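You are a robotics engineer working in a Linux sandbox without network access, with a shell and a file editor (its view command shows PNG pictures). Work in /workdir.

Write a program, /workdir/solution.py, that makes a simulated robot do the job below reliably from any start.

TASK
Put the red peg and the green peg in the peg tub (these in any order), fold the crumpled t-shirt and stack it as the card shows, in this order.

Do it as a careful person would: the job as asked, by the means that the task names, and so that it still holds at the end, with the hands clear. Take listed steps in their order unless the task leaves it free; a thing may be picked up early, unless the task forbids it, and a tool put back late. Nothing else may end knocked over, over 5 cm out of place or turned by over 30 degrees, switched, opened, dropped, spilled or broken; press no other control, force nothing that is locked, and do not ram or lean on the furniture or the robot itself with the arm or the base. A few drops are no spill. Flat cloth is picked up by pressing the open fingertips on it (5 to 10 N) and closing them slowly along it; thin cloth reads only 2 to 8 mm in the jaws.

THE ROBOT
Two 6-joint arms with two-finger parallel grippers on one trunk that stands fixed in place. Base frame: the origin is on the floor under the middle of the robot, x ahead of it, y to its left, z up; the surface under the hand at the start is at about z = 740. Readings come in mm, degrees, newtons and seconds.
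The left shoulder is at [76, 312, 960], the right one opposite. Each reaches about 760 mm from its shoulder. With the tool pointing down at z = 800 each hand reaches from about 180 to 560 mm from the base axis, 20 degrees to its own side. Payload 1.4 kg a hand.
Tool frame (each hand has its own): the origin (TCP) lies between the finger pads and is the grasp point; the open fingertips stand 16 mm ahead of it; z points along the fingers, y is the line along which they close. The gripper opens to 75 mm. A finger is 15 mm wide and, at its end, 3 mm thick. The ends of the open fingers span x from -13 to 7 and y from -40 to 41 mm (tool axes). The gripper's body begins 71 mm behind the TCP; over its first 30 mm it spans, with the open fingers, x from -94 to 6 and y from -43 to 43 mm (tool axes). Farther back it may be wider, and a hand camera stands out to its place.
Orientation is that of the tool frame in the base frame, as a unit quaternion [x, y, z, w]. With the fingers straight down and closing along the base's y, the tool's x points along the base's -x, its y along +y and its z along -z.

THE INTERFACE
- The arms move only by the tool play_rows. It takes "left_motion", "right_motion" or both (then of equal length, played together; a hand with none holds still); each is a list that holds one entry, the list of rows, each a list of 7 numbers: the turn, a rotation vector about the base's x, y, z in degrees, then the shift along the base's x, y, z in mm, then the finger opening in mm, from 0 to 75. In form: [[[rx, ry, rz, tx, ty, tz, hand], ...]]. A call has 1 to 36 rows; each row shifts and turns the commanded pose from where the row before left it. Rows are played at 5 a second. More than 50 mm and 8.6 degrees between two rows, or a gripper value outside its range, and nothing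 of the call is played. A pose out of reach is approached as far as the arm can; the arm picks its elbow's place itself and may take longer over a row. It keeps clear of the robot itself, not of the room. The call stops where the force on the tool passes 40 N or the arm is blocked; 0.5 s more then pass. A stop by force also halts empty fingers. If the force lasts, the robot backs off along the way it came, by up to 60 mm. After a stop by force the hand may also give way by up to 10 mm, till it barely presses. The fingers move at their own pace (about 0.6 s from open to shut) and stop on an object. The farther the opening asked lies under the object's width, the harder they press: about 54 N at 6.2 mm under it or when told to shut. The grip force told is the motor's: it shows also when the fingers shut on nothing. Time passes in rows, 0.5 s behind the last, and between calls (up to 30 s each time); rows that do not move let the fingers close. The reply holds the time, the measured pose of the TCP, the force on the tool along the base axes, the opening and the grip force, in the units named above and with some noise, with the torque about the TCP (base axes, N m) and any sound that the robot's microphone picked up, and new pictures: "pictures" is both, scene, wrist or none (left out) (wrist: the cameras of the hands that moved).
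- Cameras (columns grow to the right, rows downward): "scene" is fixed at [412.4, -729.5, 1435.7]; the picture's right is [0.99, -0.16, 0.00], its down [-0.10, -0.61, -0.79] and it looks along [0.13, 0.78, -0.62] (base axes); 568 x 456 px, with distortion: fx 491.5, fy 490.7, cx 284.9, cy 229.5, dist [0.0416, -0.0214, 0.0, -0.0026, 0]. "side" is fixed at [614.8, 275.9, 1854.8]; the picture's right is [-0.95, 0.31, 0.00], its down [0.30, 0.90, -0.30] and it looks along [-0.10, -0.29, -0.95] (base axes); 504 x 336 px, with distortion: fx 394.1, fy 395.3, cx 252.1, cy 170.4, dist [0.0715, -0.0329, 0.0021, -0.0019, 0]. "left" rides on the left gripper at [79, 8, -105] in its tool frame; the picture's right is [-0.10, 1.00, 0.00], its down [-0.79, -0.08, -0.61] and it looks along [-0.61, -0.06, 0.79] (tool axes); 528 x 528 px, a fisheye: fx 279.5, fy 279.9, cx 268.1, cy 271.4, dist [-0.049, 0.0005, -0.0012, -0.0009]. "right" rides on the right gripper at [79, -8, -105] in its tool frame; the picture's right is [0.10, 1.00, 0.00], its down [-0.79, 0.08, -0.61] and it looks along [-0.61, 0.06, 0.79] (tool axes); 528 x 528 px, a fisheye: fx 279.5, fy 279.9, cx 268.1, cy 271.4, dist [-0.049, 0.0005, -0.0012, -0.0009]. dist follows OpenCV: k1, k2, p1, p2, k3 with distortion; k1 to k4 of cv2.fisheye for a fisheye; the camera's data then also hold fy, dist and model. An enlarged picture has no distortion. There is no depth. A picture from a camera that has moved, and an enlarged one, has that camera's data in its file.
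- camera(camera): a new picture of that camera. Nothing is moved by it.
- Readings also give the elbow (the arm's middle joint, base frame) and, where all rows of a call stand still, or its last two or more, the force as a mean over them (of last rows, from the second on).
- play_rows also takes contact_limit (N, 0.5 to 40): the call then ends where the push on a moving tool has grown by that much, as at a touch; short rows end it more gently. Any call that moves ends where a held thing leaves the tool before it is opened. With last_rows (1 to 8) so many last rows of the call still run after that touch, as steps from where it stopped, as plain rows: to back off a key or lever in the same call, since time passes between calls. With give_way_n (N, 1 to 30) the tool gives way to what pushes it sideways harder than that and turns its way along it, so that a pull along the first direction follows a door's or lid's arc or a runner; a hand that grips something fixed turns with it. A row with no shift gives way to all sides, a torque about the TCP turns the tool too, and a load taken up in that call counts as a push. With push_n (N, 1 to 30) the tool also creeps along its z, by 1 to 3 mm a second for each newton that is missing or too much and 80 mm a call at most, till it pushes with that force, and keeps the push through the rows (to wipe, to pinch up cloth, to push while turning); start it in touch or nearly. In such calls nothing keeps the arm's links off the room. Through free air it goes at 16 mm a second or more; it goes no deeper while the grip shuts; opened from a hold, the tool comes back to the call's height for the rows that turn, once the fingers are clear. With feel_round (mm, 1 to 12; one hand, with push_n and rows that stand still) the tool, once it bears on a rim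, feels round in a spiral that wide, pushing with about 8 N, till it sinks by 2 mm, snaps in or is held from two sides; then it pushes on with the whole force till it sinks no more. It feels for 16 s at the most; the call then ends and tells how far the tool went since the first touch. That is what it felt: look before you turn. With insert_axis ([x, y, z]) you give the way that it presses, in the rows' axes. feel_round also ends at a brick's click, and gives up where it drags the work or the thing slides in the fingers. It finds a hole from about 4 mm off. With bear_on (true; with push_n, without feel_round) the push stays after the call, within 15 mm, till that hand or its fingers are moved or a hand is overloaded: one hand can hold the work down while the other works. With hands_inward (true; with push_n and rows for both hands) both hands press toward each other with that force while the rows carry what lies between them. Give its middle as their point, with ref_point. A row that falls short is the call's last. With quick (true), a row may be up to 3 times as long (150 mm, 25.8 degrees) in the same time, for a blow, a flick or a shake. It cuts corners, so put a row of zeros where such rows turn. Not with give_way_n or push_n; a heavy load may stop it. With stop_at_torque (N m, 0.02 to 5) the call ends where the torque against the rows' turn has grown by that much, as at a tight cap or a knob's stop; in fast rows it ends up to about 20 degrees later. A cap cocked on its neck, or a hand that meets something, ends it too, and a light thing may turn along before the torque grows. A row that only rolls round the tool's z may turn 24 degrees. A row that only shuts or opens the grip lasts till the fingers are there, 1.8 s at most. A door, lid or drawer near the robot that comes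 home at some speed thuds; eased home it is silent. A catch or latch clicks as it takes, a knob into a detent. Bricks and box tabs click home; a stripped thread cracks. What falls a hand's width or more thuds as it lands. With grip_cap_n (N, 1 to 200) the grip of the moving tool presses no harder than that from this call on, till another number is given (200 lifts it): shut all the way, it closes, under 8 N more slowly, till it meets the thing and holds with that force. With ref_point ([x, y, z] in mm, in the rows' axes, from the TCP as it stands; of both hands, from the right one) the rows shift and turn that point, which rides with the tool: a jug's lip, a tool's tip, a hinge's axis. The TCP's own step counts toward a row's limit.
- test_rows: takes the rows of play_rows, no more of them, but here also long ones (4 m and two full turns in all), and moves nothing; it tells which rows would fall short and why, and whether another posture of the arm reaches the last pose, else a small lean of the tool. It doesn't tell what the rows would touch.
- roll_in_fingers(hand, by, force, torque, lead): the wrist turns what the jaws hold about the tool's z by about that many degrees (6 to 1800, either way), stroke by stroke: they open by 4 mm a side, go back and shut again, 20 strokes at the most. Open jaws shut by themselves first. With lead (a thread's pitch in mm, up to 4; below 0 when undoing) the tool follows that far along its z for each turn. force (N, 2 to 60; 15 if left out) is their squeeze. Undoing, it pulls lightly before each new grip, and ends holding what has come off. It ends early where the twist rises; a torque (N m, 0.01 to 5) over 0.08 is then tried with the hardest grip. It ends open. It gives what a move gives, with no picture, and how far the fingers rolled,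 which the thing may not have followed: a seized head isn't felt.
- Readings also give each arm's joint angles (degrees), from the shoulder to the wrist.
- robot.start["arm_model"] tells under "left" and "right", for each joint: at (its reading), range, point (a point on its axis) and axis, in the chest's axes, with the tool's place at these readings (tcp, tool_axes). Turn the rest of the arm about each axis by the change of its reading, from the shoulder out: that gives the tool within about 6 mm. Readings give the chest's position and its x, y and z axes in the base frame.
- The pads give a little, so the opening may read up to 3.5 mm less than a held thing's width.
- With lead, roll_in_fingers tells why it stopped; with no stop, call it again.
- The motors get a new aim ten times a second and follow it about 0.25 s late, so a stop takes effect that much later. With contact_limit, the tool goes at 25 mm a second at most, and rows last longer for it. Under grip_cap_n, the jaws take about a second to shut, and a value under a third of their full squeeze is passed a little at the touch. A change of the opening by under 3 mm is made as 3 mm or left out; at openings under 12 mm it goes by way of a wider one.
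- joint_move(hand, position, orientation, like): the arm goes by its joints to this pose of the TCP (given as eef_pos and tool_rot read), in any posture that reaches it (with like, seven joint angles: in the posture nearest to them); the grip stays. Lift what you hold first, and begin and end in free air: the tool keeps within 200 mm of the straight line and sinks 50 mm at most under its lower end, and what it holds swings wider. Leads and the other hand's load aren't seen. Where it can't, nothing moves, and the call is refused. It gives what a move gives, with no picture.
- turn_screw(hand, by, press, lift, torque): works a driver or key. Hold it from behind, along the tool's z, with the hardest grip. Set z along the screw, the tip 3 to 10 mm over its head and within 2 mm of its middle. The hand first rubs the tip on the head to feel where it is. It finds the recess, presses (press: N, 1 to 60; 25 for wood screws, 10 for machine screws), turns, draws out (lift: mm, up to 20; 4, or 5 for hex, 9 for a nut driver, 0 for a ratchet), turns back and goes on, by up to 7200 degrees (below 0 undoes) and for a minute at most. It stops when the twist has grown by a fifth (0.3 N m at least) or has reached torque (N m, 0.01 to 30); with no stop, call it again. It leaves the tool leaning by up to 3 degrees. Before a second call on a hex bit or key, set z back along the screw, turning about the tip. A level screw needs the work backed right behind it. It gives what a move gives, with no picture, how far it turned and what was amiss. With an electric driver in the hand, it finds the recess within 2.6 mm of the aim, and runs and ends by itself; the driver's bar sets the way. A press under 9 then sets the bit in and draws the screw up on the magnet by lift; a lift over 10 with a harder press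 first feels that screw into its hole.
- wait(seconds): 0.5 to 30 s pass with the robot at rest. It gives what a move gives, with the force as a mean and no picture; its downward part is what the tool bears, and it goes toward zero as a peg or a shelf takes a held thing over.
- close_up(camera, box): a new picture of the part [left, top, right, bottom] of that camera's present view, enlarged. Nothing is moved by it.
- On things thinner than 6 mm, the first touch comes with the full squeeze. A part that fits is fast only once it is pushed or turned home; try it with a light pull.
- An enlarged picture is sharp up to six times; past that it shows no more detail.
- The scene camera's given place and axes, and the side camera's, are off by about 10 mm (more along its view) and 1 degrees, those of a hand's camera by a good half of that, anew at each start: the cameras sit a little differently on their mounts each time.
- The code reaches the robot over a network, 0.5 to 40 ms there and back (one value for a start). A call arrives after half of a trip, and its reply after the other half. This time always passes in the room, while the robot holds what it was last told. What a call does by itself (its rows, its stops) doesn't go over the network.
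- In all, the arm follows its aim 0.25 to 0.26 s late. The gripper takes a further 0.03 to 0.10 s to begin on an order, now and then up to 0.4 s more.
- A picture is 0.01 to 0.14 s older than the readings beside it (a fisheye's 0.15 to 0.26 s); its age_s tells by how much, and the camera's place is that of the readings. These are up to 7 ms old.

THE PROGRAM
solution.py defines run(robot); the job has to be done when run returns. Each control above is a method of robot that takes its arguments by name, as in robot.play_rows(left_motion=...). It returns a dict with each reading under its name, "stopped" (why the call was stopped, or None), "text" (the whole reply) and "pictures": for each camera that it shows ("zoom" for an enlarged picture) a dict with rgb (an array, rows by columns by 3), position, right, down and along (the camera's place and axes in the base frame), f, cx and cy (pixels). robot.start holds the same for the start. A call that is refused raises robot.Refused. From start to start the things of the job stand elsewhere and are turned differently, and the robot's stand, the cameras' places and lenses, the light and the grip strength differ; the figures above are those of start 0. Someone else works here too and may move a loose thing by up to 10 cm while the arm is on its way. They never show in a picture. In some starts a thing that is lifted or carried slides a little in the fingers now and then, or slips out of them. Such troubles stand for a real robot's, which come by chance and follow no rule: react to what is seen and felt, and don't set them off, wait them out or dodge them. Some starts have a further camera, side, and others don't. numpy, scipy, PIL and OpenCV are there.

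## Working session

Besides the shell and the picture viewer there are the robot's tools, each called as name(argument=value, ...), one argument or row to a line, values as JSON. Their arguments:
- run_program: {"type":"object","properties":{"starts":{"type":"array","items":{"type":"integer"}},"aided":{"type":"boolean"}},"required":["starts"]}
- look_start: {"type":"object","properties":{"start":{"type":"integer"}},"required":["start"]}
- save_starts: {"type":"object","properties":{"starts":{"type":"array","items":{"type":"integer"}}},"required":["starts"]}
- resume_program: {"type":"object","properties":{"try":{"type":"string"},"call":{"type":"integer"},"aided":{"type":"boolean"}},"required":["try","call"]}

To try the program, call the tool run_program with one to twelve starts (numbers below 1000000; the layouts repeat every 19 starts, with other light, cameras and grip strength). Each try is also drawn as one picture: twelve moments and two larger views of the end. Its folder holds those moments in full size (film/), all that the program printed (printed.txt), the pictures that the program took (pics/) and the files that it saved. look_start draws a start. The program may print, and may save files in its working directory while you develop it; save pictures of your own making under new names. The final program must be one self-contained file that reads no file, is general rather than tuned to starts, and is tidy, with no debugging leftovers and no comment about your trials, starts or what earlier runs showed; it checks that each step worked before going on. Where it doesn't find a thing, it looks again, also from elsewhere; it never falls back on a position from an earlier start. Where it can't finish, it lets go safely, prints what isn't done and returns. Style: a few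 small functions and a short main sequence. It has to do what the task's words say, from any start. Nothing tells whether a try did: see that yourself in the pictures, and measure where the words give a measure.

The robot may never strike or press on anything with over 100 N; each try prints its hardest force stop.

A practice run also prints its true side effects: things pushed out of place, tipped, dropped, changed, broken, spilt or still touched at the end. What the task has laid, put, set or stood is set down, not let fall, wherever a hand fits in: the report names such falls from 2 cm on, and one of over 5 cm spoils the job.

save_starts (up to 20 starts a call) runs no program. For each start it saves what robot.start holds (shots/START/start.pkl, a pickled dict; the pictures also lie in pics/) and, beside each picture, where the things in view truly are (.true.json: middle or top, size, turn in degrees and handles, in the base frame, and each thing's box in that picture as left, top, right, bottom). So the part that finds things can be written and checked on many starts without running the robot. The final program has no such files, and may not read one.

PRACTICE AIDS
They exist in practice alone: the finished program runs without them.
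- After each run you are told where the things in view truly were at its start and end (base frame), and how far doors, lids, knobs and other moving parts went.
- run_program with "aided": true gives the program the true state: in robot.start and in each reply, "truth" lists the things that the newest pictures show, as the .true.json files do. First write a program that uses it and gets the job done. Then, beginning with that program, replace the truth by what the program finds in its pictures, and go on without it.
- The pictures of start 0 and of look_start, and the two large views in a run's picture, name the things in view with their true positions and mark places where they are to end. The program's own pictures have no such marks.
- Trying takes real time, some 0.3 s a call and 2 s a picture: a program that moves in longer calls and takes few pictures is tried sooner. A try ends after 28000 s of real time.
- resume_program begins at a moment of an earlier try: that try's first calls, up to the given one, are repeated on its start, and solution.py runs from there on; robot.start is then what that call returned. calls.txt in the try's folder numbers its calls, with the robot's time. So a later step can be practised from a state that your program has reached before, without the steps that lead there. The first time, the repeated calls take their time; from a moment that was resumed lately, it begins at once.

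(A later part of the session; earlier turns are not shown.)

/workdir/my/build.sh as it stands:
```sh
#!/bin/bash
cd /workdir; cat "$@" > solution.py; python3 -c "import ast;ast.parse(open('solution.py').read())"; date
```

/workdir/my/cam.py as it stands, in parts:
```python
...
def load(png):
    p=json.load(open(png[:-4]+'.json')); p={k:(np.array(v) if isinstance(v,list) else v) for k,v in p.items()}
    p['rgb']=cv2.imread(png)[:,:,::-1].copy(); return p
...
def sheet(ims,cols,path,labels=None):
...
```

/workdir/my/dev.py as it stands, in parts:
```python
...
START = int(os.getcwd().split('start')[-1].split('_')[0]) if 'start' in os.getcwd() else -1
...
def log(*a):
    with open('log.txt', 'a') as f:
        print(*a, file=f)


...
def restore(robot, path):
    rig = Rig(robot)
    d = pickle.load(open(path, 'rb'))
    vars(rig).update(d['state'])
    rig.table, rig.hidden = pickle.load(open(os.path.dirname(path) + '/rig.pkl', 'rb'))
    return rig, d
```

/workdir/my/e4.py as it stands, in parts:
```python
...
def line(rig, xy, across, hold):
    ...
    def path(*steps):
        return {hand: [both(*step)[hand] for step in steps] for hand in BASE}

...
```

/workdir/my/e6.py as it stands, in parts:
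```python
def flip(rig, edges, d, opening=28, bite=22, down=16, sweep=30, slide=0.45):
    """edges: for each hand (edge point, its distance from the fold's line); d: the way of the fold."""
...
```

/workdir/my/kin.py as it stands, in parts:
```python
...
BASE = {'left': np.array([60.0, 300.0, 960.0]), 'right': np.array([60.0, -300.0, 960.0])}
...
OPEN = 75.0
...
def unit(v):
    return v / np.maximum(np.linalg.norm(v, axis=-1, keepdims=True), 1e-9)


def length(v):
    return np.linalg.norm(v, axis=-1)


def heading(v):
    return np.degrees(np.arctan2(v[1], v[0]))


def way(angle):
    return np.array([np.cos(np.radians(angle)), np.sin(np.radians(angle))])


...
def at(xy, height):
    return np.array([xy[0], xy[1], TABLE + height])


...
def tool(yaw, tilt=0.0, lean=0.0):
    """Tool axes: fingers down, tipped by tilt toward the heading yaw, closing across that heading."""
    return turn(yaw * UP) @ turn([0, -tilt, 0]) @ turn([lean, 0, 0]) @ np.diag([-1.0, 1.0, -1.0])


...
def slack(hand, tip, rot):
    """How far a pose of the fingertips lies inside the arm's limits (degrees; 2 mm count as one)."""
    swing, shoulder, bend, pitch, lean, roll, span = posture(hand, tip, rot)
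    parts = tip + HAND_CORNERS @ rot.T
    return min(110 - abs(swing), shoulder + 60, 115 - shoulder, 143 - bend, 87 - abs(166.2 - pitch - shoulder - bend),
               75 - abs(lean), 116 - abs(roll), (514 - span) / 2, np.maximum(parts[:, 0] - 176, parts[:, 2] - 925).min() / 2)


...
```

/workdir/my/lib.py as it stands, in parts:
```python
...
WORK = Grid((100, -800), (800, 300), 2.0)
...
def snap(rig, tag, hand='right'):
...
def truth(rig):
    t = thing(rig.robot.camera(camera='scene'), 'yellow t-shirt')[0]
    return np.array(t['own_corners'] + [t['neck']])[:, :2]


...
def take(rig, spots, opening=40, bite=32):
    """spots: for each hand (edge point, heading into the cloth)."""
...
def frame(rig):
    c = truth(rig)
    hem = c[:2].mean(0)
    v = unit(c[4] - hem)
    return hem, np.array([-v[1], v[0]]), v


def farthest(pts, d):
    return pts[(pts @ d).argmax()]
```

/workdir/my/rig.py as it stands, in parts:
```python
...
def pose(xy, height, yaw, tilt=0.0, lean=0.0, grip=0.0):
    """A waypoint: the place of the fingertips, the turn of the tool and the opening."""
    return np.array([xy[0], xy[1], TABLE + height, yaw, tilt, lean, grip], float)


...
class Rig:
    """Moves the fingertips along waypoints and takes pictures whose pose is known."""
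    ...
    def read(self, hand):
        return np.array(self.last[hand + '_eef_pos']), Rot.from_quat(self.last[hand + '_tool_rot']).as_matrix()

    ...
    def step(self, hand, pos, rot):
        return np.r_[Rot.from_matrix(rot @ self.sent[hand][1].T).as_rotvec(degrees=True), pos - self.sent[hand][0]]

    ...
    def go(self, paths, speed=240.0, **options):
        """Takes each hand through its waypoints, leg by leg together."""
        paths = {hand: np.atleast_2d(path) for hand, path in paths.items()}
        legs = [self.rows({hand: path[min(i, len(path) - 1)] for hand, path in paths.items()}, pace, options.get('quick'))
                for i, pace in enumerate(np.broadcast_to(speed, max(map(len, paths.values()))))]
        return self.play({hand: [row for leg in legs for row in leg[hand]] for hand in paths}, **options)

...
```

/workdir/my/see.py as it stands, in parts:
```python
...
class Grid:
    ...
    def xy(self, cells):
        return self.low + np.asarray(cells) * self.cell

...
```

```bash
cd /workdir && python3 - <<'EOF'
import sys,glob,cv2; sys.path.insert(0,'my'); import cam
fs=[f for i in (2,6) for f in sorted(glob.glob(f'shots/{i}/pics/*.png'))]
print(fs)
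cam.sheet([cv2.resize(cv2.imread(f)[:,:,::-1],None,fx=.8,fy=.8) for f in fs],4,'my/a.png',[f[6:] for f in fs])
import pickle
for i in range(19):
    d=pickle.load(open(f'shots/{i}/start.pkl','rb')); print(i,d['left_eef_pos'],d['left_elbow'],d['left_joint angles'] if 'left_joint angles' in d else [k for k in d if 'joint' in k],d['right_eef_pos'])
EOF
```

```text
['shots/2/pics/000_left.png', 'shots/2/pics/000_right.png', 'shots/2/pics/000_scene.png', 'shots/2/pics/000_side.png', 'shots/6/pics/000_left.png', 'shots/6/pics/000_right.png', 'shots/6/pics/000_scene.png', 'shots/6/pics/000_side.png']
0 [252.9, 479.5, 976.0] [95.2, 325.8, 1223.0] [-36.7, 5.1, 0.0, 100.2, 74.3, 90.8, -36.6] [318.0, -101.3, 976.3]
1 [226.0, 505.5, 970.0] [88.0, 327.0, 1223.1] [-44.0, 4.0, 0.0, 102.8, 72.4, 90.6, -44.1] [268.3, -51.6, 975.9]
2 [238.6, 592.1, 973.3] [130.0, 392.0, 1205.9] [-52.6, 21.2, 0.0, 80.9, 77.9, 90.2, -52.6] [295.0, -152.8, 977.2]
3 [312.7, 410.9, 1006.6] [106.8, 316.0, 1221.9] [-18.4, 6.4, 0.0, 91.5, 79.4, 90.4, -33.3] [298.9, -148.1, 977.0]
4 [267.1, 457.7, 978.2] [95.1, 322.1, 1223.0] [-32.0, 4.6, 0.0, 100.1, 74.6, 90.2, -32.0] [298.7, -147.5, 976.6]
5 [215.8, 495.8, 1012.7] [79.0, 318.9, 1224.1] [-44.3, 1.5, 0.0, 95.6, 82.4, 90.3, -44.2] [290.1, -167.3, 1015.1]
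6 [225.9, 490.3, 966.8] [82.9, 320.9, 1223.9] [-42.1, 2.4, 0.0, 105.2, 72.4, 90.0, -43.0] [337.1, -205.4, 976.4]
7 [287.6, 419.7, 976.5] [99.8, 316.9, 1223.0] [-23.7, 5.1, 0.0, 100.0, 74.6, 90.3, -23.6] [315.7, -237.2, 977.1]
8 [234.4, 487.6, 1019.5] [87.9, 323.9, 1223.1] [-40.5, 3.7, 0.0, 91.8, 84.2, 90.3, -40.5] [320.1, -98.8, 976.5]
9 [264.1, 291.3, 1011.4] [58.1, 300.0, 1223.1] [1.9, -4.8, 0.0, 102.1, 82.8, 89.7, 1.5] [272.5, 8.7, 977.1]
10 [272.5, 443.7, 977.5] [97.2, 320.1, 1222.9] [-29.1, 4.7, 0.0, 100.2, 75.0, 90.3, -29.0] [288.3, -168.8, 1031.7]
11 [263.6, 464.7, 976.0] [96.1, 322.9, 1223.1] [-33.3, 4.9, 0.0, 100.4, 74.1, 90.6, -33.2] [299.5, -142.1, 976.7]
12 [285.9, 421.9, 978.2] [98.0, 316.9, 1223.0] [-24.4, 4.7, 0.0, 100.0, 74.7, 89.9, -24.3] [292.5, -160.4, 976.8]
13 [314.0, 116.8, 977.5] [142.0, 249.0, 1213.1] [31.7, 16.8, 0.0, 85.7, 77.2, 90.3, 31.6] [287.3, -169.3, 998.7]
14 [242.7, 484.6, 1025.9] [91.9, 326.1, 1222.8] [-38.8, 4.7, 0.0, 89.2, 85.6, 90.7, -38.8] [266.5, -60.3, 976.3]
15 [212.7, 499.5, 977.3] [77.0, 317.0, 1224.1] [-45.2, 0.7, 0.0, 104.4, 73.7, 90.3, -45.2] [302.2, -141.1, 976.8]
16 [171.9, 536.3, 979.1] [75.0, 322.0, 1224.3] [-56.2, 1.5, 0.0, 103.3, 74.2, 90.7, -56.1] [272.5, 16.6, 975.5]
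17 [201.5, 505.8, 975.9] [77.0, 318.9, 1224.1] [-48.1, 1.2, 0.0, 104.3, 74.6, 89.8, -47.9] [317.2, -101.6, 976.4]
18 [256.6, 467.4, 1026.3] [94.0, 323.0, 1223.1] [-34.4, 4.6, 0.0, 89.2, 85.3, 90.7, -34.4] [314.3, -110.9, 976.5]
```

View /workdir/my/a.png

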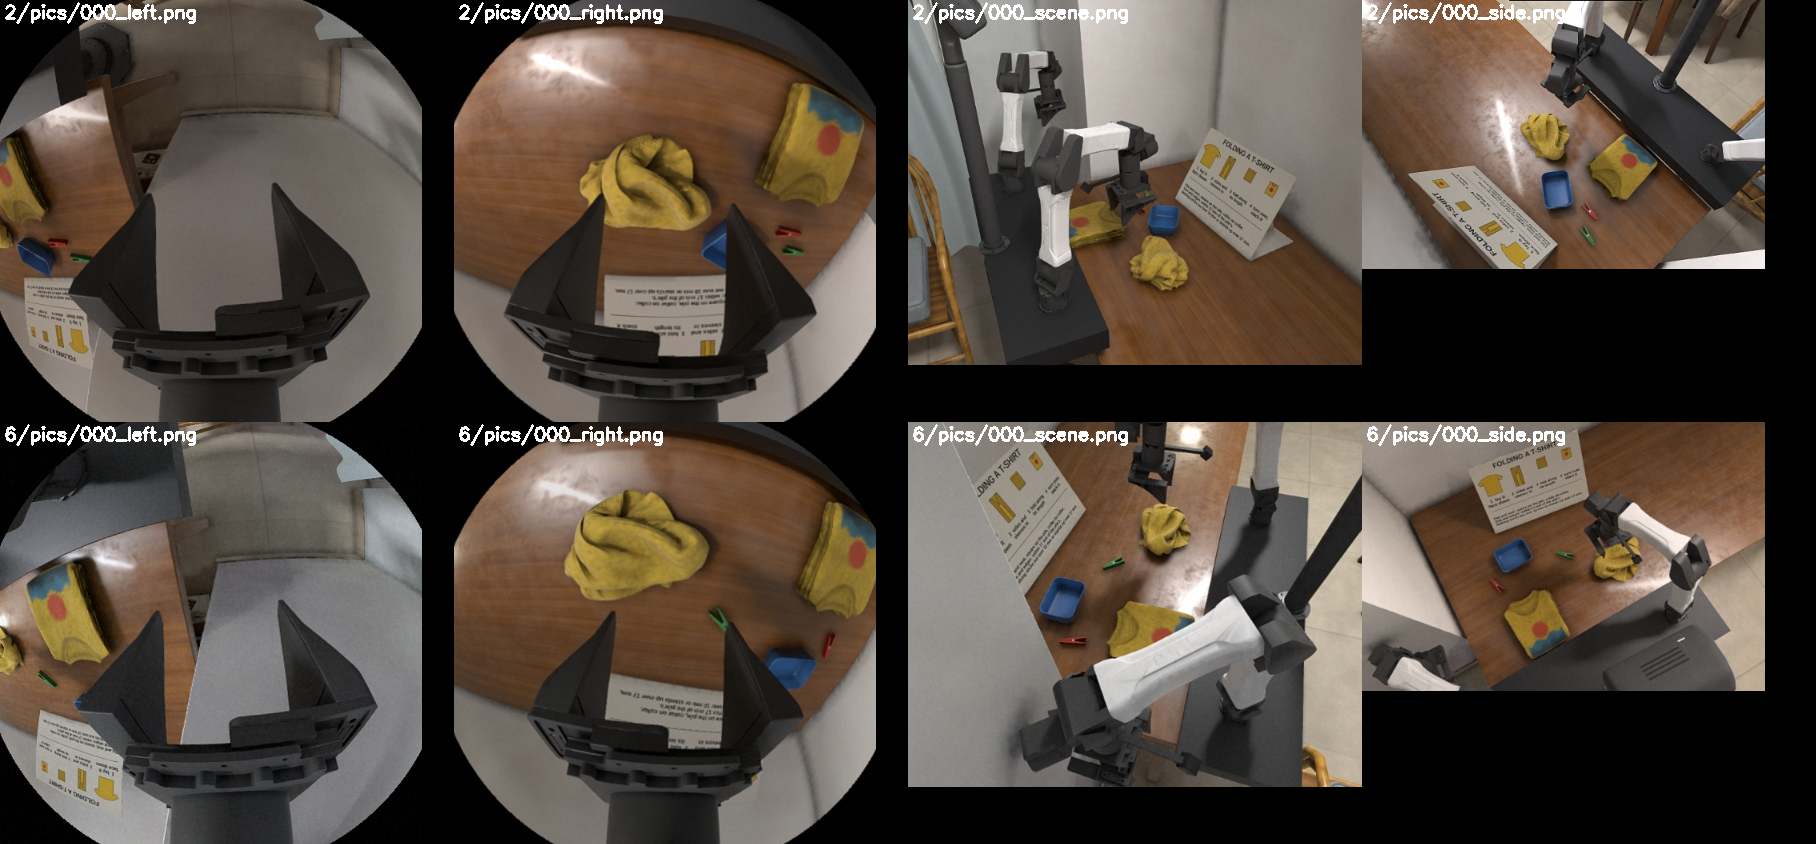

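```bash
cd /workdir && python3 - <<'EOF'
import sys,glob,cv2,numpy as np; sys.path.insert(0,'my'); import cam
ims=[]
for i in range(19):
    p=cam.load(f'shots/{i}/pics/000_left.png'); s=4
    im=np.ascontiguousarray(cam.top(p,z=0,x0=-200,x1=800,y0=100,y1=1200,s=s))
    px=lambda q:(int((1200-q[1])/s),int((800-q[0])/s))
    for x in (200,300,400): cv2.line(im,px((x,1200)),px((x,100)),(0,255,255),1)
    for y in (400,600): cv2.line(im,px((-200,y)),px((800,y)),(0,255,255),1)
    cv2.circle(im,px(p['position']),3,(255,0,255),-1)
    ims.append(im)
cam.sheet(ims,5,'my/a.png',list(range(19)))
EOF
```

```text
(no output)
```

View /workdir/my/a.png

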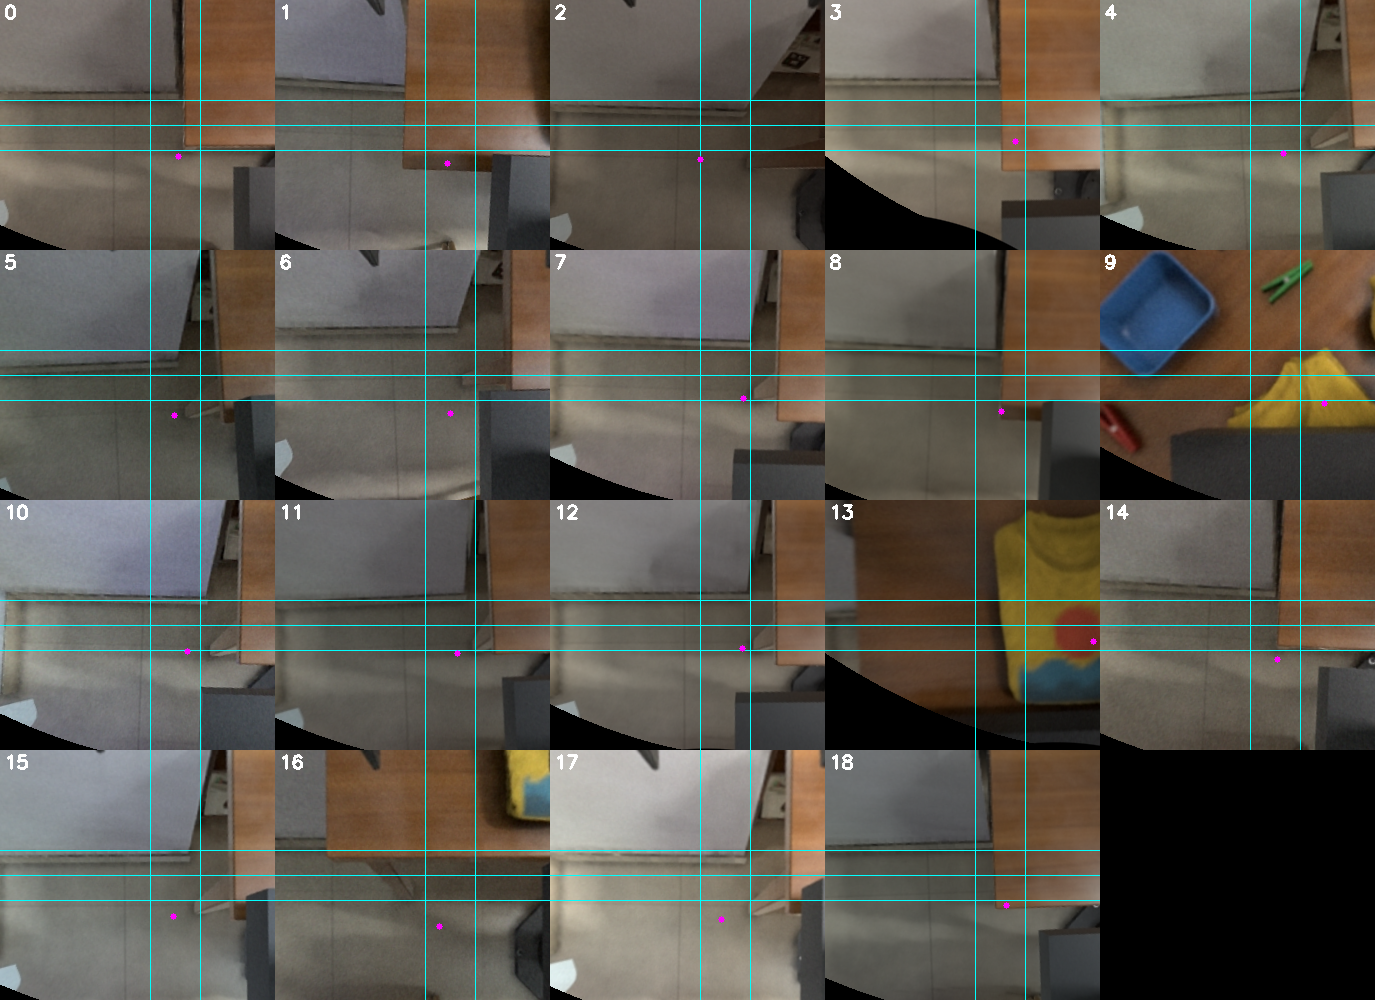

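```bash
cd /workdir
python3 - <<'EOF'
p='/workdir/my/lib.py'; s=open(p).read()
e=open('/workdir/my/e6.py').read()
s+=e[:e.index('def run')]
open(p,'w').write(s)
EOF
cat > my/e8.py <<'EOF'


def run(robot):
    rig, d = restore(robot, '/workdir/runs/014_start16/k03_hem.pkl')
    pts = WORK.xy(np.argwhere(d['mask']))
    neck = truth(rig)[4]
    low = pts[pts[:, 1] < pts[:, 1].min() + 50].mean(0)
    v = unit(neck - low); u = np.array([-v[1], v[0]])
    hem = low + v * np.percentile((pts - low)[np.abs((pts - low) @ u) < 25] @ v, 0.3)
    log(hem, neck, length(neck - hem))
    flip(rig, {'right': (hem, length(neck - hem) / 2 + 4)}, v, down=36, sweep=15)
    pts = snap(rig, 'half')
    neck = truth(rig)[4]
    uv = (pts - neck) @ np.array([u, v]).T
    top = uv[(uv[:, 1] < -25) & (uv[:, 1] > -60)]
    log('width', top[:, 0].min(), top[:, 0].max(), 'length', uv[:, 1].min(), uv[:, 1].max())
    a = heading(v)
    for name, inset_u, inset_v, ly, ry in (('side', 12, 40, a - 180, a), ('diag', 20, 30, a - 135, a + 45), ('diag2', 20, 30, a - 135, a - 45), ('end', 30, 25, a - 90, a - 90), ('mix', 20, 30, a - 90, a)):
        l, r = neck + (top[:, 0].min() + inset_u) * u - inset_v * v, neck + (top[:, 0].max() - inset_u) * u - inset_v * v
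        for lt, rt in ((20, 0), (30, 0), (30, 20), (30, -20)):
            sent, aim = dict(rig.sent), {h: p.copy() for h, p in rig.aim.items()}
            rows = rig.rows({'left': pose(l, 0, ly, lt, grip=50), 'right': pose(r, 0, ry, rt, grip=50)}, 600, True)
            rig.sent, rig.aim = sent, aim
            t = robot.test_rows(**{h + '_motion': [np.array(x).tolist()] for h, x in rows.items()})['text']
            log(name, l, r, round(ly), round(ry), lt, rt, round(slack('left', at(l, -10), tool(ly, lt)), 1), round(slack('right', at(r, -10), tool(ry, rt)), 1), len(rows['left']), t.replace('\n', ' ')[:300])
EOF
my/build.sh my/kin.py my/see.py my/rig.py my/dev.py my/lib.py my/e8.py
```

```text
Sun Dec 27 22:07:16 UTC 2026
```

resume_program(
  try="014_start16",
  call=138,
  aided=true,
)

```text
start 16: the program ran to its end; ended at 226 s after 30 calls; force stops 0; side effects: none; picture: runs/017_start16/film.png
truly, at the start (base frame, mm): red peg middle [516.0, 502.0, 747.0], turned -102.0 degrees; peg tub top [601.0, 369.0, 744.0], turned -85.0 degrees; green peg middle [550.0, 220.0, 747.0], turned -38.0 degrees; yellow t-shirt middle [496.0, 47.0, 768.0], its own corners (two of the hem, then the upper outer ends) [[495.0, -10.0, 741.0], [404.0, 62.0, 742.0], [402.0, 55.0, 742.0], [548.0, 42.0, 741.0]], the middle of its top edge [531.0, 113.0, 745.0], 19% lying open; folded yellow t-shirt middle [335.0, 381.0, 771.0], turned -87.0 degrees; folded yellow t-shirt middle [348.0, 375.0, 750.0], turned -89.0 degrees
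truly, at the end (base frame, mm): red peg middle [516.0, 502.0, 747.0], turned -102.0 degrees; peg tub top [601.0, 369.0, 744.0], turned -85.0 degrees; green peg middle [550.0, 220.0, 747.0], turned -38.0 degrees; yellow t-shirt middle [423.0, -230.0, 755.0], its own corners (two of the hem, then the upper outer ends) [[413.0, -221.0, 767.0], [409.0, -294.0, 764.0], [388.0, -156.0, 750.0], [451.0, -212.0, 764.0]], the middle of its top edge [435.0, -86.0, 742.0], 31% lying open; folded yellow t-shirt middle [335.0, 381.0, 771.0], turned -87.0 degrees; folded yellow t-shirt middle [348.0, 375.0, 750.0], turned -89.0 degrees; peg tub middle [601.0, 369.0, 762.0], turned -85.0 degrees
```

```bash
cd /workdir && cat runs/017_start16/log.txt | cut -c1-260 && G="(260,-380),(600,-20)" python3 my/show.py 0.8 3 'runs/017_start16/k*'
```

```text
[ 421.4 -510.2] [436. -83.] 427.4988564824112
pinch {'right': (array([ 421.6, -502.3]), np.float64(-4.217011275549158), 0)}
  [213.4|279] r [ 419 -505  875] e[-3 -2 -5  0  0 -1] F[ 0 -1  0] w27.6 f0 stops so far: 1
  [216.7|297] r [ 424 -505  742] e[ 2 -2 14  0  0 -1] F[0 0 6] w1.4 f55 stops so far: 1
  [221.1|347] r [ 433 -129  776] e[-2 -4  0  0  0  0] F[-2 -2  1] w1.4 f55 stops so far: 1
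  [222.4|366] r [ 437 -102  845] e[ 1 -2 -5  0  1  0] F[-2 -1 -2] w27.6 f0 stops so far: 1
  [224.3|368] r [ 301 -215 1089] e[ 1  0 -1  0  0 -1] F[-1  0  0] w74.4 f0 l [278 259 957] e[-2 -1 -3  0  0  0] F[ 1 -1  0] w74.9 f0 stops so far: 1
locate 62 [-0.3 -0.   0.   0.9  0.8  2.7] 0.26
## 1 half t=225.3 open 0.31 top 803.0 [[413, -221, 767], [409, -294, 764], [388, -156, 750], [451, -212, 764], [435, -86, 742]]
width -97.0671176230268 73.31255296898121 length -306.32120443656373 16.448690630223386
side [ 518.6 -128.9] [ 372.4 -123.9] -92 88 20 0 -32.1 52.7 5 left hand would fall short: row 4 (row 4: the arm would meet the other arm; short by 58.0 mm and 7.0 degrees; another posture of the arm reaches the last pose) right hand would fall short: row 4 (ro
side [ 518.6 -128.9] [ 372.4 -123.9] -92 88 30 0 -18.2 52.7 5 every row is in reach
side [ 518.6 -128.9] [ 372.4 -123.9] -92 88 30 20 -18.2 38.7 5 every row is in reach
side [ 518.6 -128.9] [ 372.4 -123.9] -92 88 30 -20 -18.2 33.5 5 left hand would fall short: row 4 (row 4: the arm would meet the other arm; short by 85.0 mm and 11.0 degrees; another posture of the arm reaches the last pose) right hand would fall short: row 4 
diag [ 511.  -118.6] [ 380.7 -114.2] -47 133 20 0 -17.9 19.8 5 left hand would fall short: row 5 (row 5: the arm would meet the other arm; short by 86.0 mm and 12.0 degrees; another posture of the arm reaches the last pose) right hand would fall short: row 4, 
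diag [ 511.  -118.6] [ 380.7 -114.2] -47 133 30 0 4.1 19.8 5 left hand would fall short: row 4, 5 (row 4: the arm would meet the other arm; short by 20.0 mm and 1.0 degrees; another posture of the arm reaches the last pose) right hand would fall short: row 4, 
diag [ 511.  -118.6] [ 380.7 -114.2] -47 133 30 20 4.1 9.0 5 left hand would fall short: row 5 (row 5: the arm would meet the other arm; short by 63.0 mm and 4.0 degrees; another posture of the arm reaches the last pose) right hand would fall short: row 5 (row
diag [ 511.  -118.6] [ 380.7 -114.2] -47 133 30 -20 4.1 29.5 5 every row is in reach
diag2 [ 511.  -118.6] [ 380.7 -114.2] -47 43 20 0 -17.9 48.3 5 left hand would fall short: row 4 (row 4: the arm would meet the other arm; short by 94.0 mm and 5.0 degrees; another posture of the arm reaches the last pose) right hand would fall short: row 4 (r
diag2 [ 511.  -118.6] [ 380.7 -114.2] -47 43 30 0 4.1 48.3 5 left hand would fall short: row 4 (row 4: the arm would meet the other arm; short by 90.0 mm and 7.0 degrees; another posture of the arm reaches the last pose) right hand would fall short: row 4 (row
diag2 [ 511.  -118.6] [ 380.7 -114.2] -47 43 30 20 4.1 35.9 5 left hand would fall short: row 5 (row 5: the arm would meet the other arm; short by 80.0 mm and 6.0 degrees; another posture of the arm reaches the last pose) right hand would fall short: row 5 (ro
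diag2 [ 511.  -118.6] [ 380.7 -114.2] -47 43 30 -20 4.1 14.5 5 left hand would fall short: row 3, 4 (row 3: the arm would meet the other arm; short by 22.0 mm and 2.0 degrees; another posture of the arm reaches the last pose) right hand would fall short: row 3
end [ 501.2 -113.3] [ 390.9 -109.5] -2 -2 20 0 -18.2 47.2 6 left hand would fall short: row 4 (row 4: the arm would meet the other arm; short by 51.0 mm and 4.0 degrees; another posture of the arm reaches the last pose) right hand would fall short: row 4 (row 
end [ 501.2 -113.3] [ 390.9 -109.5] -2 -2 30 0 -1.9 47.2 6 left hand would fall short: row 4 (row 4: the arm would meet the other arm; short by 63.0 mm and 6.0 degrees; another posture of the arm reaches the last pose) right hand would fall short: row 4 (row 4
end [ 501.2 -113.3] [ 390.9 -109.5] -2 -2 30 20 -1.9 40.7 7 left hand would fall short: row 5, 6 (row 5: the arm would meet the other arm; short by 6.0 mm and 0.0 degrees; another posture of the arm reaches the last pose) right hand would fall short: row 6 (ro
end [ 501.2 -113.3] [ 390.9 -109.5] -2 -2 30 -20 -1.9 16.3 6 left hand would fall short: row 3, 4 (row 3: the arm would meet the other arm; short by 12.0 mm and 1.0 degrees; another posture of the arm reaches the last pose) right hand would fall short: row 3, 
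mix [ 511.  -118.6] [ 380.7 -114.2] -2 88 20 0 -23.5 51.2 5 left hand would fall short: row 4 (row 4: the arm would meet the other arm; short by 80.0 mm and 5.0 degrees; another posture of the arm reaches the last pose) right hand would fall short: row 4 (row 
mix [ 511.  -118.6] [ 380.7 -114.2] -2 88 30 0 -7.2 51.2 5 left hand would fall short: row 4, 5 (row 4: the arm would meet the other arm; short by 85.0 mm and 7.0 degrees; another posture of the arm reaches the last pose) right hand would fall short: row 4, 5 
mix [ 511.  -118.6] [ 380.7 -114.2] -2 88 30 20 -7.2 42.0 5 left hand would fall short: row 4, 5 (row 4: the arm would meet the other arm; short by 26.0 mm and 2.0 degrees; another posture of the arm reaches the last pose) right hand would fall short: row 4, 5
mix [ 511.  -118.6] [ 380.7 -114.2] -2 88 30 -20 -7.2 30.8 5 every row is in reach
```

View /workdir/my/a.png

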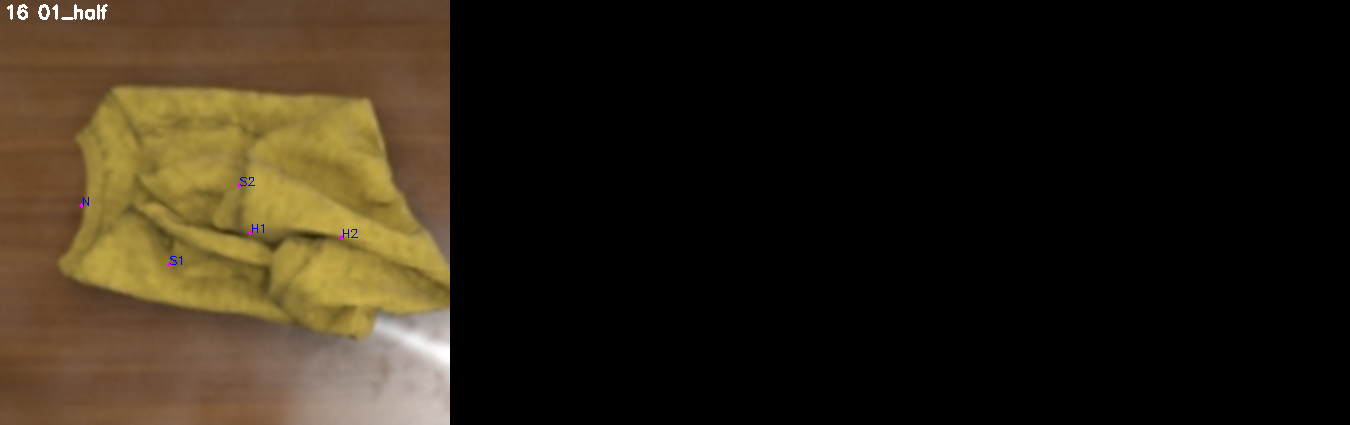

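```bash
cd /workdir
cat > my/e9.py <<'EOF'


def run(robot):
    rig, d = restore(robot, '/workdir/runs/011_start16/k01_y.pkl')
    pts = WORK.xy(np.argwhere(d['mask']))
    hem, u, v = frame(rig)
    s, h = farthest(pts, unit(u + 0.45 * v)) - 10 * v, farthest(pts, unit(u - v)) + 12 * v
    take(rig, {'left': (s, heading(-u)), 'right': (h, heading(-u))}, 28, 22)
    l, r = rig.aim['left'].copy(), rig.aim['right'].copy()
    gap = (s - h) @ v - 6
    yl, yr = -165, -165 - gap
    steps = [((l[0] + 30, l[1], 90), (r[0] + 20, r[1], 70)), ((400, yl, 450), (400, yr, 380)), ((510, yl, 440), (510, yr, 370)), ((520, yl, 400), (520, yr, 330)),
             ((380, yl, 275), (380, yr, 195)), ((240, yl + 4, 200), (240, yr, 108)),
             ((240, yl, 130), (240, yr, 55)), ((285, yl, 85), (252, yr, 40)), ((335, yl, 45), (268, yr, 26)), ((352, yl, 18), (272, yr, 16))]
    rig.go({hand: [pose(step[i], step[i][2], p[3]) for step in steps] for i, (hand, p) in enumerate((('left', l), ('right', r)))}, [200] * 5 + [160] + [110] * 4)
    ends = {hand: rig.aim[hand].copy() for hand in BASE}
    rig.go({hand: [p + (0, 0, 1, 0, 0, 0, 28), p + (25, 0, 10, 0, 0, 0, 28), p + (30, 0, 100, 0, 0, 0, 28)] for hand, p in ends.items()}, [5.1, 80, 220])
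    pts = snap(rig, 'near')
    c = truth(rig)
    hem = c[4] - 418 * v
    low = pts[pts[:, 1] < pts[:, 1].min() + 40]
    hem = np.array([low[:, 0].max() - 158, low[:, 1].min()])
    v = unit(c[4] - hem); u = np.array([-v[1], v[0]])
    s = farthest(pts, unit(-u + 0.2 * v))
    log(hem, v, s)
    flip(rig, {'right': (s, -(s - hem) @ u - 94)}, unit(u + 0.1 * v))
    pts = snap(rig, 'sleeve')
EOF
my/build.sh my/kin.py my/see.py my/rig.py my/dev.py my/lib.py my/e9.py
```

```text
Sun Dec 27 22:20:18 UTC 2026
```

resume_program(
  try="011_start16",
  call=112,
  aided=true,
)

```text
start 16: the program ran to its end; ended at 205 s after 19 calls; force stops 0; side effects: none; picture: runs/018_start16/film.png
truly, at the start (base frame, mm): red peg middle [516.0, 502.0, 747.0], turned -102.0 degrees; peg tub top [601.0, 369.0, 744.0], turned -85.0 degrees; green peg middle [550.0, 220.0, 747.0], turned -38.0 degrees; yellow t-shirt middle [496.0, 47.0, 768.0], its own corners (two of the hem, then the upper outer ends) [[495.0, -10.0, 741.0], [404.0, 62.0, 742.0], [402.0, 55.0, 742.0], [548.0, 42.0, 741.0]], the middle of its top edge [531.0, 113.0, 745.0], 19% lying open; folded yellow t-shirt middle [335.0, 381.0, 771.0], turned -87.0 degrees; folded yellow t-shirt middle [348.0, 375.0, 750.0], turned -89.0 degrees
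truly, at the end (base frame, mm): red peg middle [516.0, 502.0, 747.0], turned -102.0 degrees; peg tub top [601.0, 369.0, 744.0], turned -85.0 degrees; green peg middle [550.0, 220.0, 747.0], turned -38.0 degrees; yellow t-shirt middle [351.0, -244.0, 749.0], its own corners (two of the hem, then the upper outer ends) [[415.0, -461.0, 747.0], [279.0, -468.0, 757.0], [346.0, -141.0, 756.0], [339.0, -131.0, 758.0]], the middle of its top edge [332.0, -46.0, 742.0], 51% lying open; folded yellow t-shirt middle [335.0, 381.0, 771.0], turned -87.0 degrees; folded yellow t-shirt middle [348.0, 375.0, 750.0], turned -89.0 degrees; peg tub middle [601.0, 369.0, 762.0], turned -85.0 degrees
```

```bash
cd /workdir && cat runs/018_start16/log.txt | cut -c1-260 && G="(160,-580),(680,-20)" python3 my/show.py 1.1 2 'runs/018_start16/k*'; tail -1 runs/018_start16/calls.txt
```

```text
pinch {'left': (array([ 205.2, -162.6]), np.float64(37.42354566990883), -24), 'right': (array([ 246.9, -474.7]), np.float64(-93.05900295537467), 0)}
  [174.7|4] l [ 204 -163  880] e[-1  0  1  0  0  0] F[1 0 0] w28.1 f0 r [ 250 -479  885] e[ 3 -4  1  0  0  0] F[ 0 -2  3] w27.6 f0 stops so far: 1
  [178.1|35] l [ 202 -175  750] e[ -3 -12  22  -3   1   0] F[ 1 -1  6] w3.6 f55 r [ 257 -480  742] e[ 9 -5 11  0 -2 -1] F[ 1 -2 11] w3.4 f12 stops so far: 1
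  [185.9|128] l [ 252 -169  856] e- F[-5 10 -1] w3.4 f55 r [ 244 -467  790] e- F[-1  0  0] w3.4 f12 stops so far: 1
  [187.8|153] l [ 348 -170  760] e[-4 -4  2  0  0  0] F[-3  4  0] w3.4 f55 r [ 272 -467  755] e[ 0  0 -1  1  0  0] F[-1  0  1] w3.4 f12 stops so far: 1
  [189.6|170] l [ 379 -167  852] e[-3 -2 -6  0  0  0] F[ 5 -7  0] w28.3 f0 r [ 301 -468  853] e[-1 -1 -3  1  0  0] F[ 0 -1 -2] w28.3 f0 stops so far: 1
  [192.1|176] r [ 302 -217 1086] e[ 1 -2 -4  0  0 -1] F[2 2 3] w74.9 f0 l [278 259 957] e[-1 -1 -3  0  0  0] F[ 1 -2  0] w74.9 f0 stops so far: 1
locate 81 [-0.4 -0.  -0.1  0.9  1.2  1.7] 0.24
## 1 near t=193.1 open 0.7 top 783.0 [[488, -466, 742], [278, -471, 757], [356, -142, 759], [545, -151, 743], [321, -47, 742]]
[ 336. -484.] [-0.  1.] [ 550. -130.]
pinch {'right': (array([ 542. , -129.5]), np.float64(84.48217805848223), 4)}
  [194.7|181] r [ 542 -135  867] e[  0  -5 -13  -1   1   0] F[-6 -2 -1] w28.1 f0 stops so far: 1
  [198.1|196] r [ 545 -132  742] e[ 3 -3 14  0 -1 -1] F[0 0 5] w2.4 f8 stops so far: 1
  [201.0|209] r [ 339 -118  757] e[ 2 -2  1  0  0  0] F[-1 -1  1] w2.4 f8 stops so far: 1
  [202.7|219] r [ 296 -118  845] e[-1 -4 -5  0  1  0] F[ 0 -2 -2] w28.3 f0 stops so far: 1
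  [203.8|220] r [ 297 -216 1094] e[-3 -1  4  0 -1  0] F[-2  0  2] w74.6 f0 l [278 258 956] e[-2 -2 -3  0  0  0] F[1 0 1] w74.9 f0 stops so far: 1
locate 58 [-0.4 -0.1  0.1  0.7  1.9  2. ] 0.22
## 2 sleeve t=204.9 open 0.51 top 785.0 [[415, -461, 747], [279, -468, 757], [346, -141, 756], [339, -131, 758], [332, -46, 742]]
131 205.0 s camera
```

View /workdir/my/a.png

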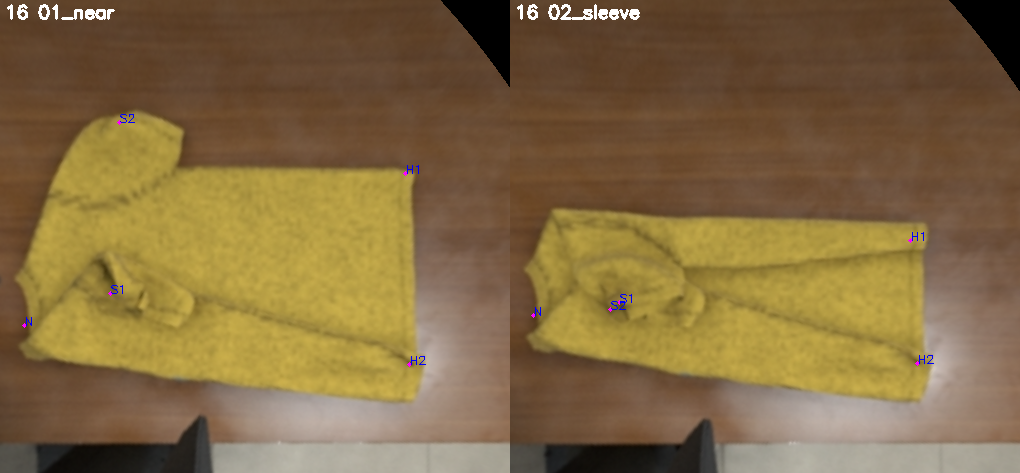

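```bash
cd /workdir
cat > my/e10.py <<'EOF'


def fits(rig, goals):
    rows = {}
    for hand, p in goals.items():
        kept = rig.sent[hand]
        rows[hand] = []
        for q in (p + (0, 0, 120, 0, 0, 0, 0), p):
            order = rig.order(hand, q)
            rows[hand].append([*rig.step(hand, *order), q[6]])
            rig.sent[hand] = order
        rig.sent[hand] = kept
    return rig.robot.test_rows(**{h + '_motion': [np.array(x).tolist()] for h, x in rows.items()})['text']


def run(robot):
    rig = Rig(robot)
    rig.go({'left': pose((330, 200), 220, -30, grip=OPEN), 'right': pose((330, -300), 220, 30, grip=OPEN)})
    cases = {0: [(90, (330, -70)), (105, (315, -80))], 1: [(120, (300, -90)), (135, (290, -110))], 3: [(150, (270, -130)), (180, (240, -150))], 4: [(90, (330, -130)), (120, (300, -150))]}[START]
    for a, neck in cases:
        v, u = way(a), way(a + 90)
        l, r = neck - 80 * u - 12 * v, neck + 80 * u - 12 * v
        log('heading', a, l, r)
        for ly in a - 90 + np.array([0, -30, -60, -90, -180, -150]):
            lt = next((t for t in sorted(range(-32, 41, 4), key=abs) if slack('left', at(l, -10), tool(ly, t)) >= 3), None)
            if lt is None:
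                continue
            for lt in {lt, max(lt, 32)}:
                good = []
                for ry in a - 90 + np.array([0, 30, 60, 90, 120, -30]):
                    for rt in (-24, 0, 24):
                        if slack('right', at(r, -10), tool(ry, rt)) >= 3 and 'every row' in fits(rig, {'left': pose(l, 0, ly, lt, grip=40), 'right': pose(r, 0, ry, rt, grip=40)}):
                            good.append((int(ry - a + 90), rt))
                log('  left', ly - a + 90, lt, good)
EOF
my/build.sh my/kin.py my/see.py my/rig.py my/dev.py my/lib.py my/e10.py
```

```text
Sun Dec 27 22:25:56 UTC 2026
```

run_program(
  starts=[0,1,3,4],
  aided=true,
)

```text
start 0: the program ran to its end; ended at 10 s after 197 calls; force stops 0; side effects: none; picture: runs/019_start0/film.png
truly, at the start (base frame, mm): red peg middle [528.0, 279.0, 747.0], turned -81.0 degrees; peg tub top [612.0, 145.0, 744.0], turned -69.0 degrees; green peg middle [588.0, 2.0, 747.0], turned -97.0 degrees; yellow t-shirt middle [423.0, -103.0, 768.0], its own corners (two of the hem, then the upper outer ends) [[411.0, -158.0, 741.0], [335.0, -71.0, 742.0], [332.0, -78.0, 742.0], [473.0, -118.0, 741.0]], the middle of its top edge [469.0, -44.0, 745.0], 19% lying open; folded yellow t-shirt middle [338.0, 155.0, 771.0], turned -91.0 degrees; folded yellow t-shirt middle [348.0, 145.0, 750.0], turned -93.0 degrees; peg tub middle [612.0, 145.0, 762.0], turned -69.0 degrees
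truly, at the end (base frame, mm): red peg middle [528.0, 279.0, 747.0], turned -81.0 degrees; peg tub top [612.0, 145.0, 744.0], turned -69.0 degrees; green peg middle [588.0, 2.0, 747.0], turned -97.0 degrees; yellow t-shirt middle [423.0, -103.0, 768.0], its own corners (two of the hem, then the upper outer ends) [[411.0, -158.0, 741.0], [335.0, -71.0, 742.0], [332.0, -78.0, 742.0], [473.0, -118.0, 741.0]], the middle of its top edge [469.0, -44.0, 745.0], 19% lying open; folded yellow t-shirt middle [338.0, 155.0, 771.0], turned -91.0 degrees; folded yellow t-shirt middle [348.0, 145.0, 750.0], turned -93.0 degrees; peg tub middle [612.0, 145.0, 762.0], turned -69.0 degrees

start 1: the program ran to its end; ended at 7 s after 157 calls; force stops 0; side effects: none; picture: runs/019_start1/film.png
truly, at the start (base frame, mm): red peg middle [544.0, 384.0, 747.0], turned 161.0 degrees; peg tub top [602.0, 241.0, 744.0], turned -93.0 degrees; green peg middle [524.0, 64.0, 747.0], turned -139.0 degrees; yellow t-shirt middle [431.0, -85.0, 768.0], its own corners (two of the hem, then the upper outer ends) [[399.0, -131.0, 741.0], [363.0, -20.0, 742.0], [358.0, -26.0, 742.0], [472.0, -118.0, 741.0]], the middle of its top edge [497.0, -49.0, 745.0], 19% lying open; folded yellow t-shirt middle [289.0, 263.0, 771.0], turned -81.0 degrees; folded yellow t-shirt middle [303.0, 264.0, 750.0], turned -83.0 degrees
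truly, at the end (base frame, mm): red peg middle [544.0, 384.0, 747.0], turned 161.0 degrees; peg tub top [602.0, 241.0, 744.0], turned -93.0 degrees; green peg middle [524.0, 64.0, 747.0], turned -139.0 degrees; yellow t-shirt middle [431.0, -85.0, 768.0], its own corners (two of the hem, then the upper outer ends) [[399.0, -131.0, 741.0], [363.0, -20.0, 742.0], [358.0, -26.0, 742.0], [472.0, -118.0, 741.0]], the middle of its top edge [497.0, -49.0, 745.0], 19% lying open; folded yellow t-shirt middle [289.0, 263.0, 771.0], turned -81.0 degrees; folded yellow t-shirt middle [303.0, 264.0, 750.0], turned -83.0 degrees; peg tub middle [602.0, 241.0, 762.0], turned -93.0 degrees

start 3: the program ran to its end; ended at 6 s after 111 calls; force stops 0; side effects: none; picture: runs/019_start3/film.png
truly, at the start (base frame, mm): red peg middle [661.0, 269.0, 747.0], turned 1.0 degrees; peg tub top [607.0, 151.0, 744.0], turned -76.0 degrees; green peg middle [460.0, -35.0, 747.0], turned -133.0 degrees; yellow t-shirt middle [430.0, -224.0, 768.0], its own corners (two of the hem, then the upper outer ends) [[395.0, -268.0, 741.0], [365.0, -157.0, 742.0], [359.0, -162.0, 742.0], [469.0, -259.0, 741.0]], the middle of its top edge [497.0, -191.0, 745.0], 19% lying open; folded yellow t-shirt middle [336.0, 130.0, 771.0], turned -87.0 degrees; folded yellow t-shirt middle [349.0, 125.0, 750.0], turned -89.0 degrees
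truly, at the end (base frame, mm): red peg middle [661.0, 269.0, 747.0], turned 1.0 degrees; peg tub top [607.0, 151.0, 744.0], turned -76.0 degrees; green peg middle [460.0, -35.0, 747.0], turned -133.0 degrees; yellow t-shirt middle [430.0, -224.0, 768.0], its own corners (two of the hem, then the upper outer ends) [[395.0, -268.0, 741.0], [365.0, -157.0, 742.0], [359.0, -162.0, 742.0], [469.0, -259.0, 741.0]], the middle of its top edge [497.0, -191.0, 745.0], 19% lying open; folded yellow t-shirt middle [336.0, 130.0, 771.0], turned -87.0 degrees; folded yellow t-shirt middle [349.0, 125.0, 750.0], turned -89.0 degrees; peg tub middle [607.0, 151.0, 762.0], turned -76.0 degrees

start 4: the program ran to its end; ended at 3 s after 145 calls; force stops 0; side effects: none; picture: runs/019_start4/film.png
truly, at the start (base frame, mm): red peg middle [512.0, 42.0, 747.0], turned -105.0 degrees; peg tub top [638.0, 106.0, 744.0], turned -98.0 degrees; green peg middle [422.0, 256.0, 747.0], turned -151.0 degrees; yellow t-shirt middle [508.0, -284.0, 768.0], its own corners (two of the hem, then the upper outer ends) [[485.0, -335.0, 741.0], [429.0, -234.0, 742.0], [425.0, -240.0, 742.0], [555.0, -308.0, 741.0]], the middle of its top edge [566.0, -236.0, 745.0], 19% lying open; folded yellow t-shirt middle [330.0, 106.0, 771.0], turned -91.0 degrees; folded yellow t-shirt middle [340.0, 96.0, 750.0], turned -94.0 degrees
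truly, at the end (base frame, mm): red peg middle [512.0, 42.0, 747.0], turned -105.0 degrees; peg tub top [638.0, 106.0, 744.0], turned -98.0 degrees; green peg middle [422.0, 256.0, 747.0], turned -151.0 degrees; yellow t-shirt middle [508.0, -284.0, 768.0], its own corners (two of the hem, then the upper outer ends) [[485.0, -335.0, 741.0], [429.0, -234.0, 742.0], [425.0, -240.0, 742.0], [555.0, -308.0, 741.0]], the middle of its top edge [566.0, -236.0, 745.0], 19% lying open; folded yellow t-shirt middle [330.0, 106.0, 771.0], turned -91.0 degrees; folded yellow t-shirt middle [340.0, 96.0, 750.0], turned -94.0 degrees; peg tub middle [638.0, 106.0, 762.0], turned -98.0 degrees; folding card middle [755.0, -284.0, 873.0], turned -71.0 degrees
```

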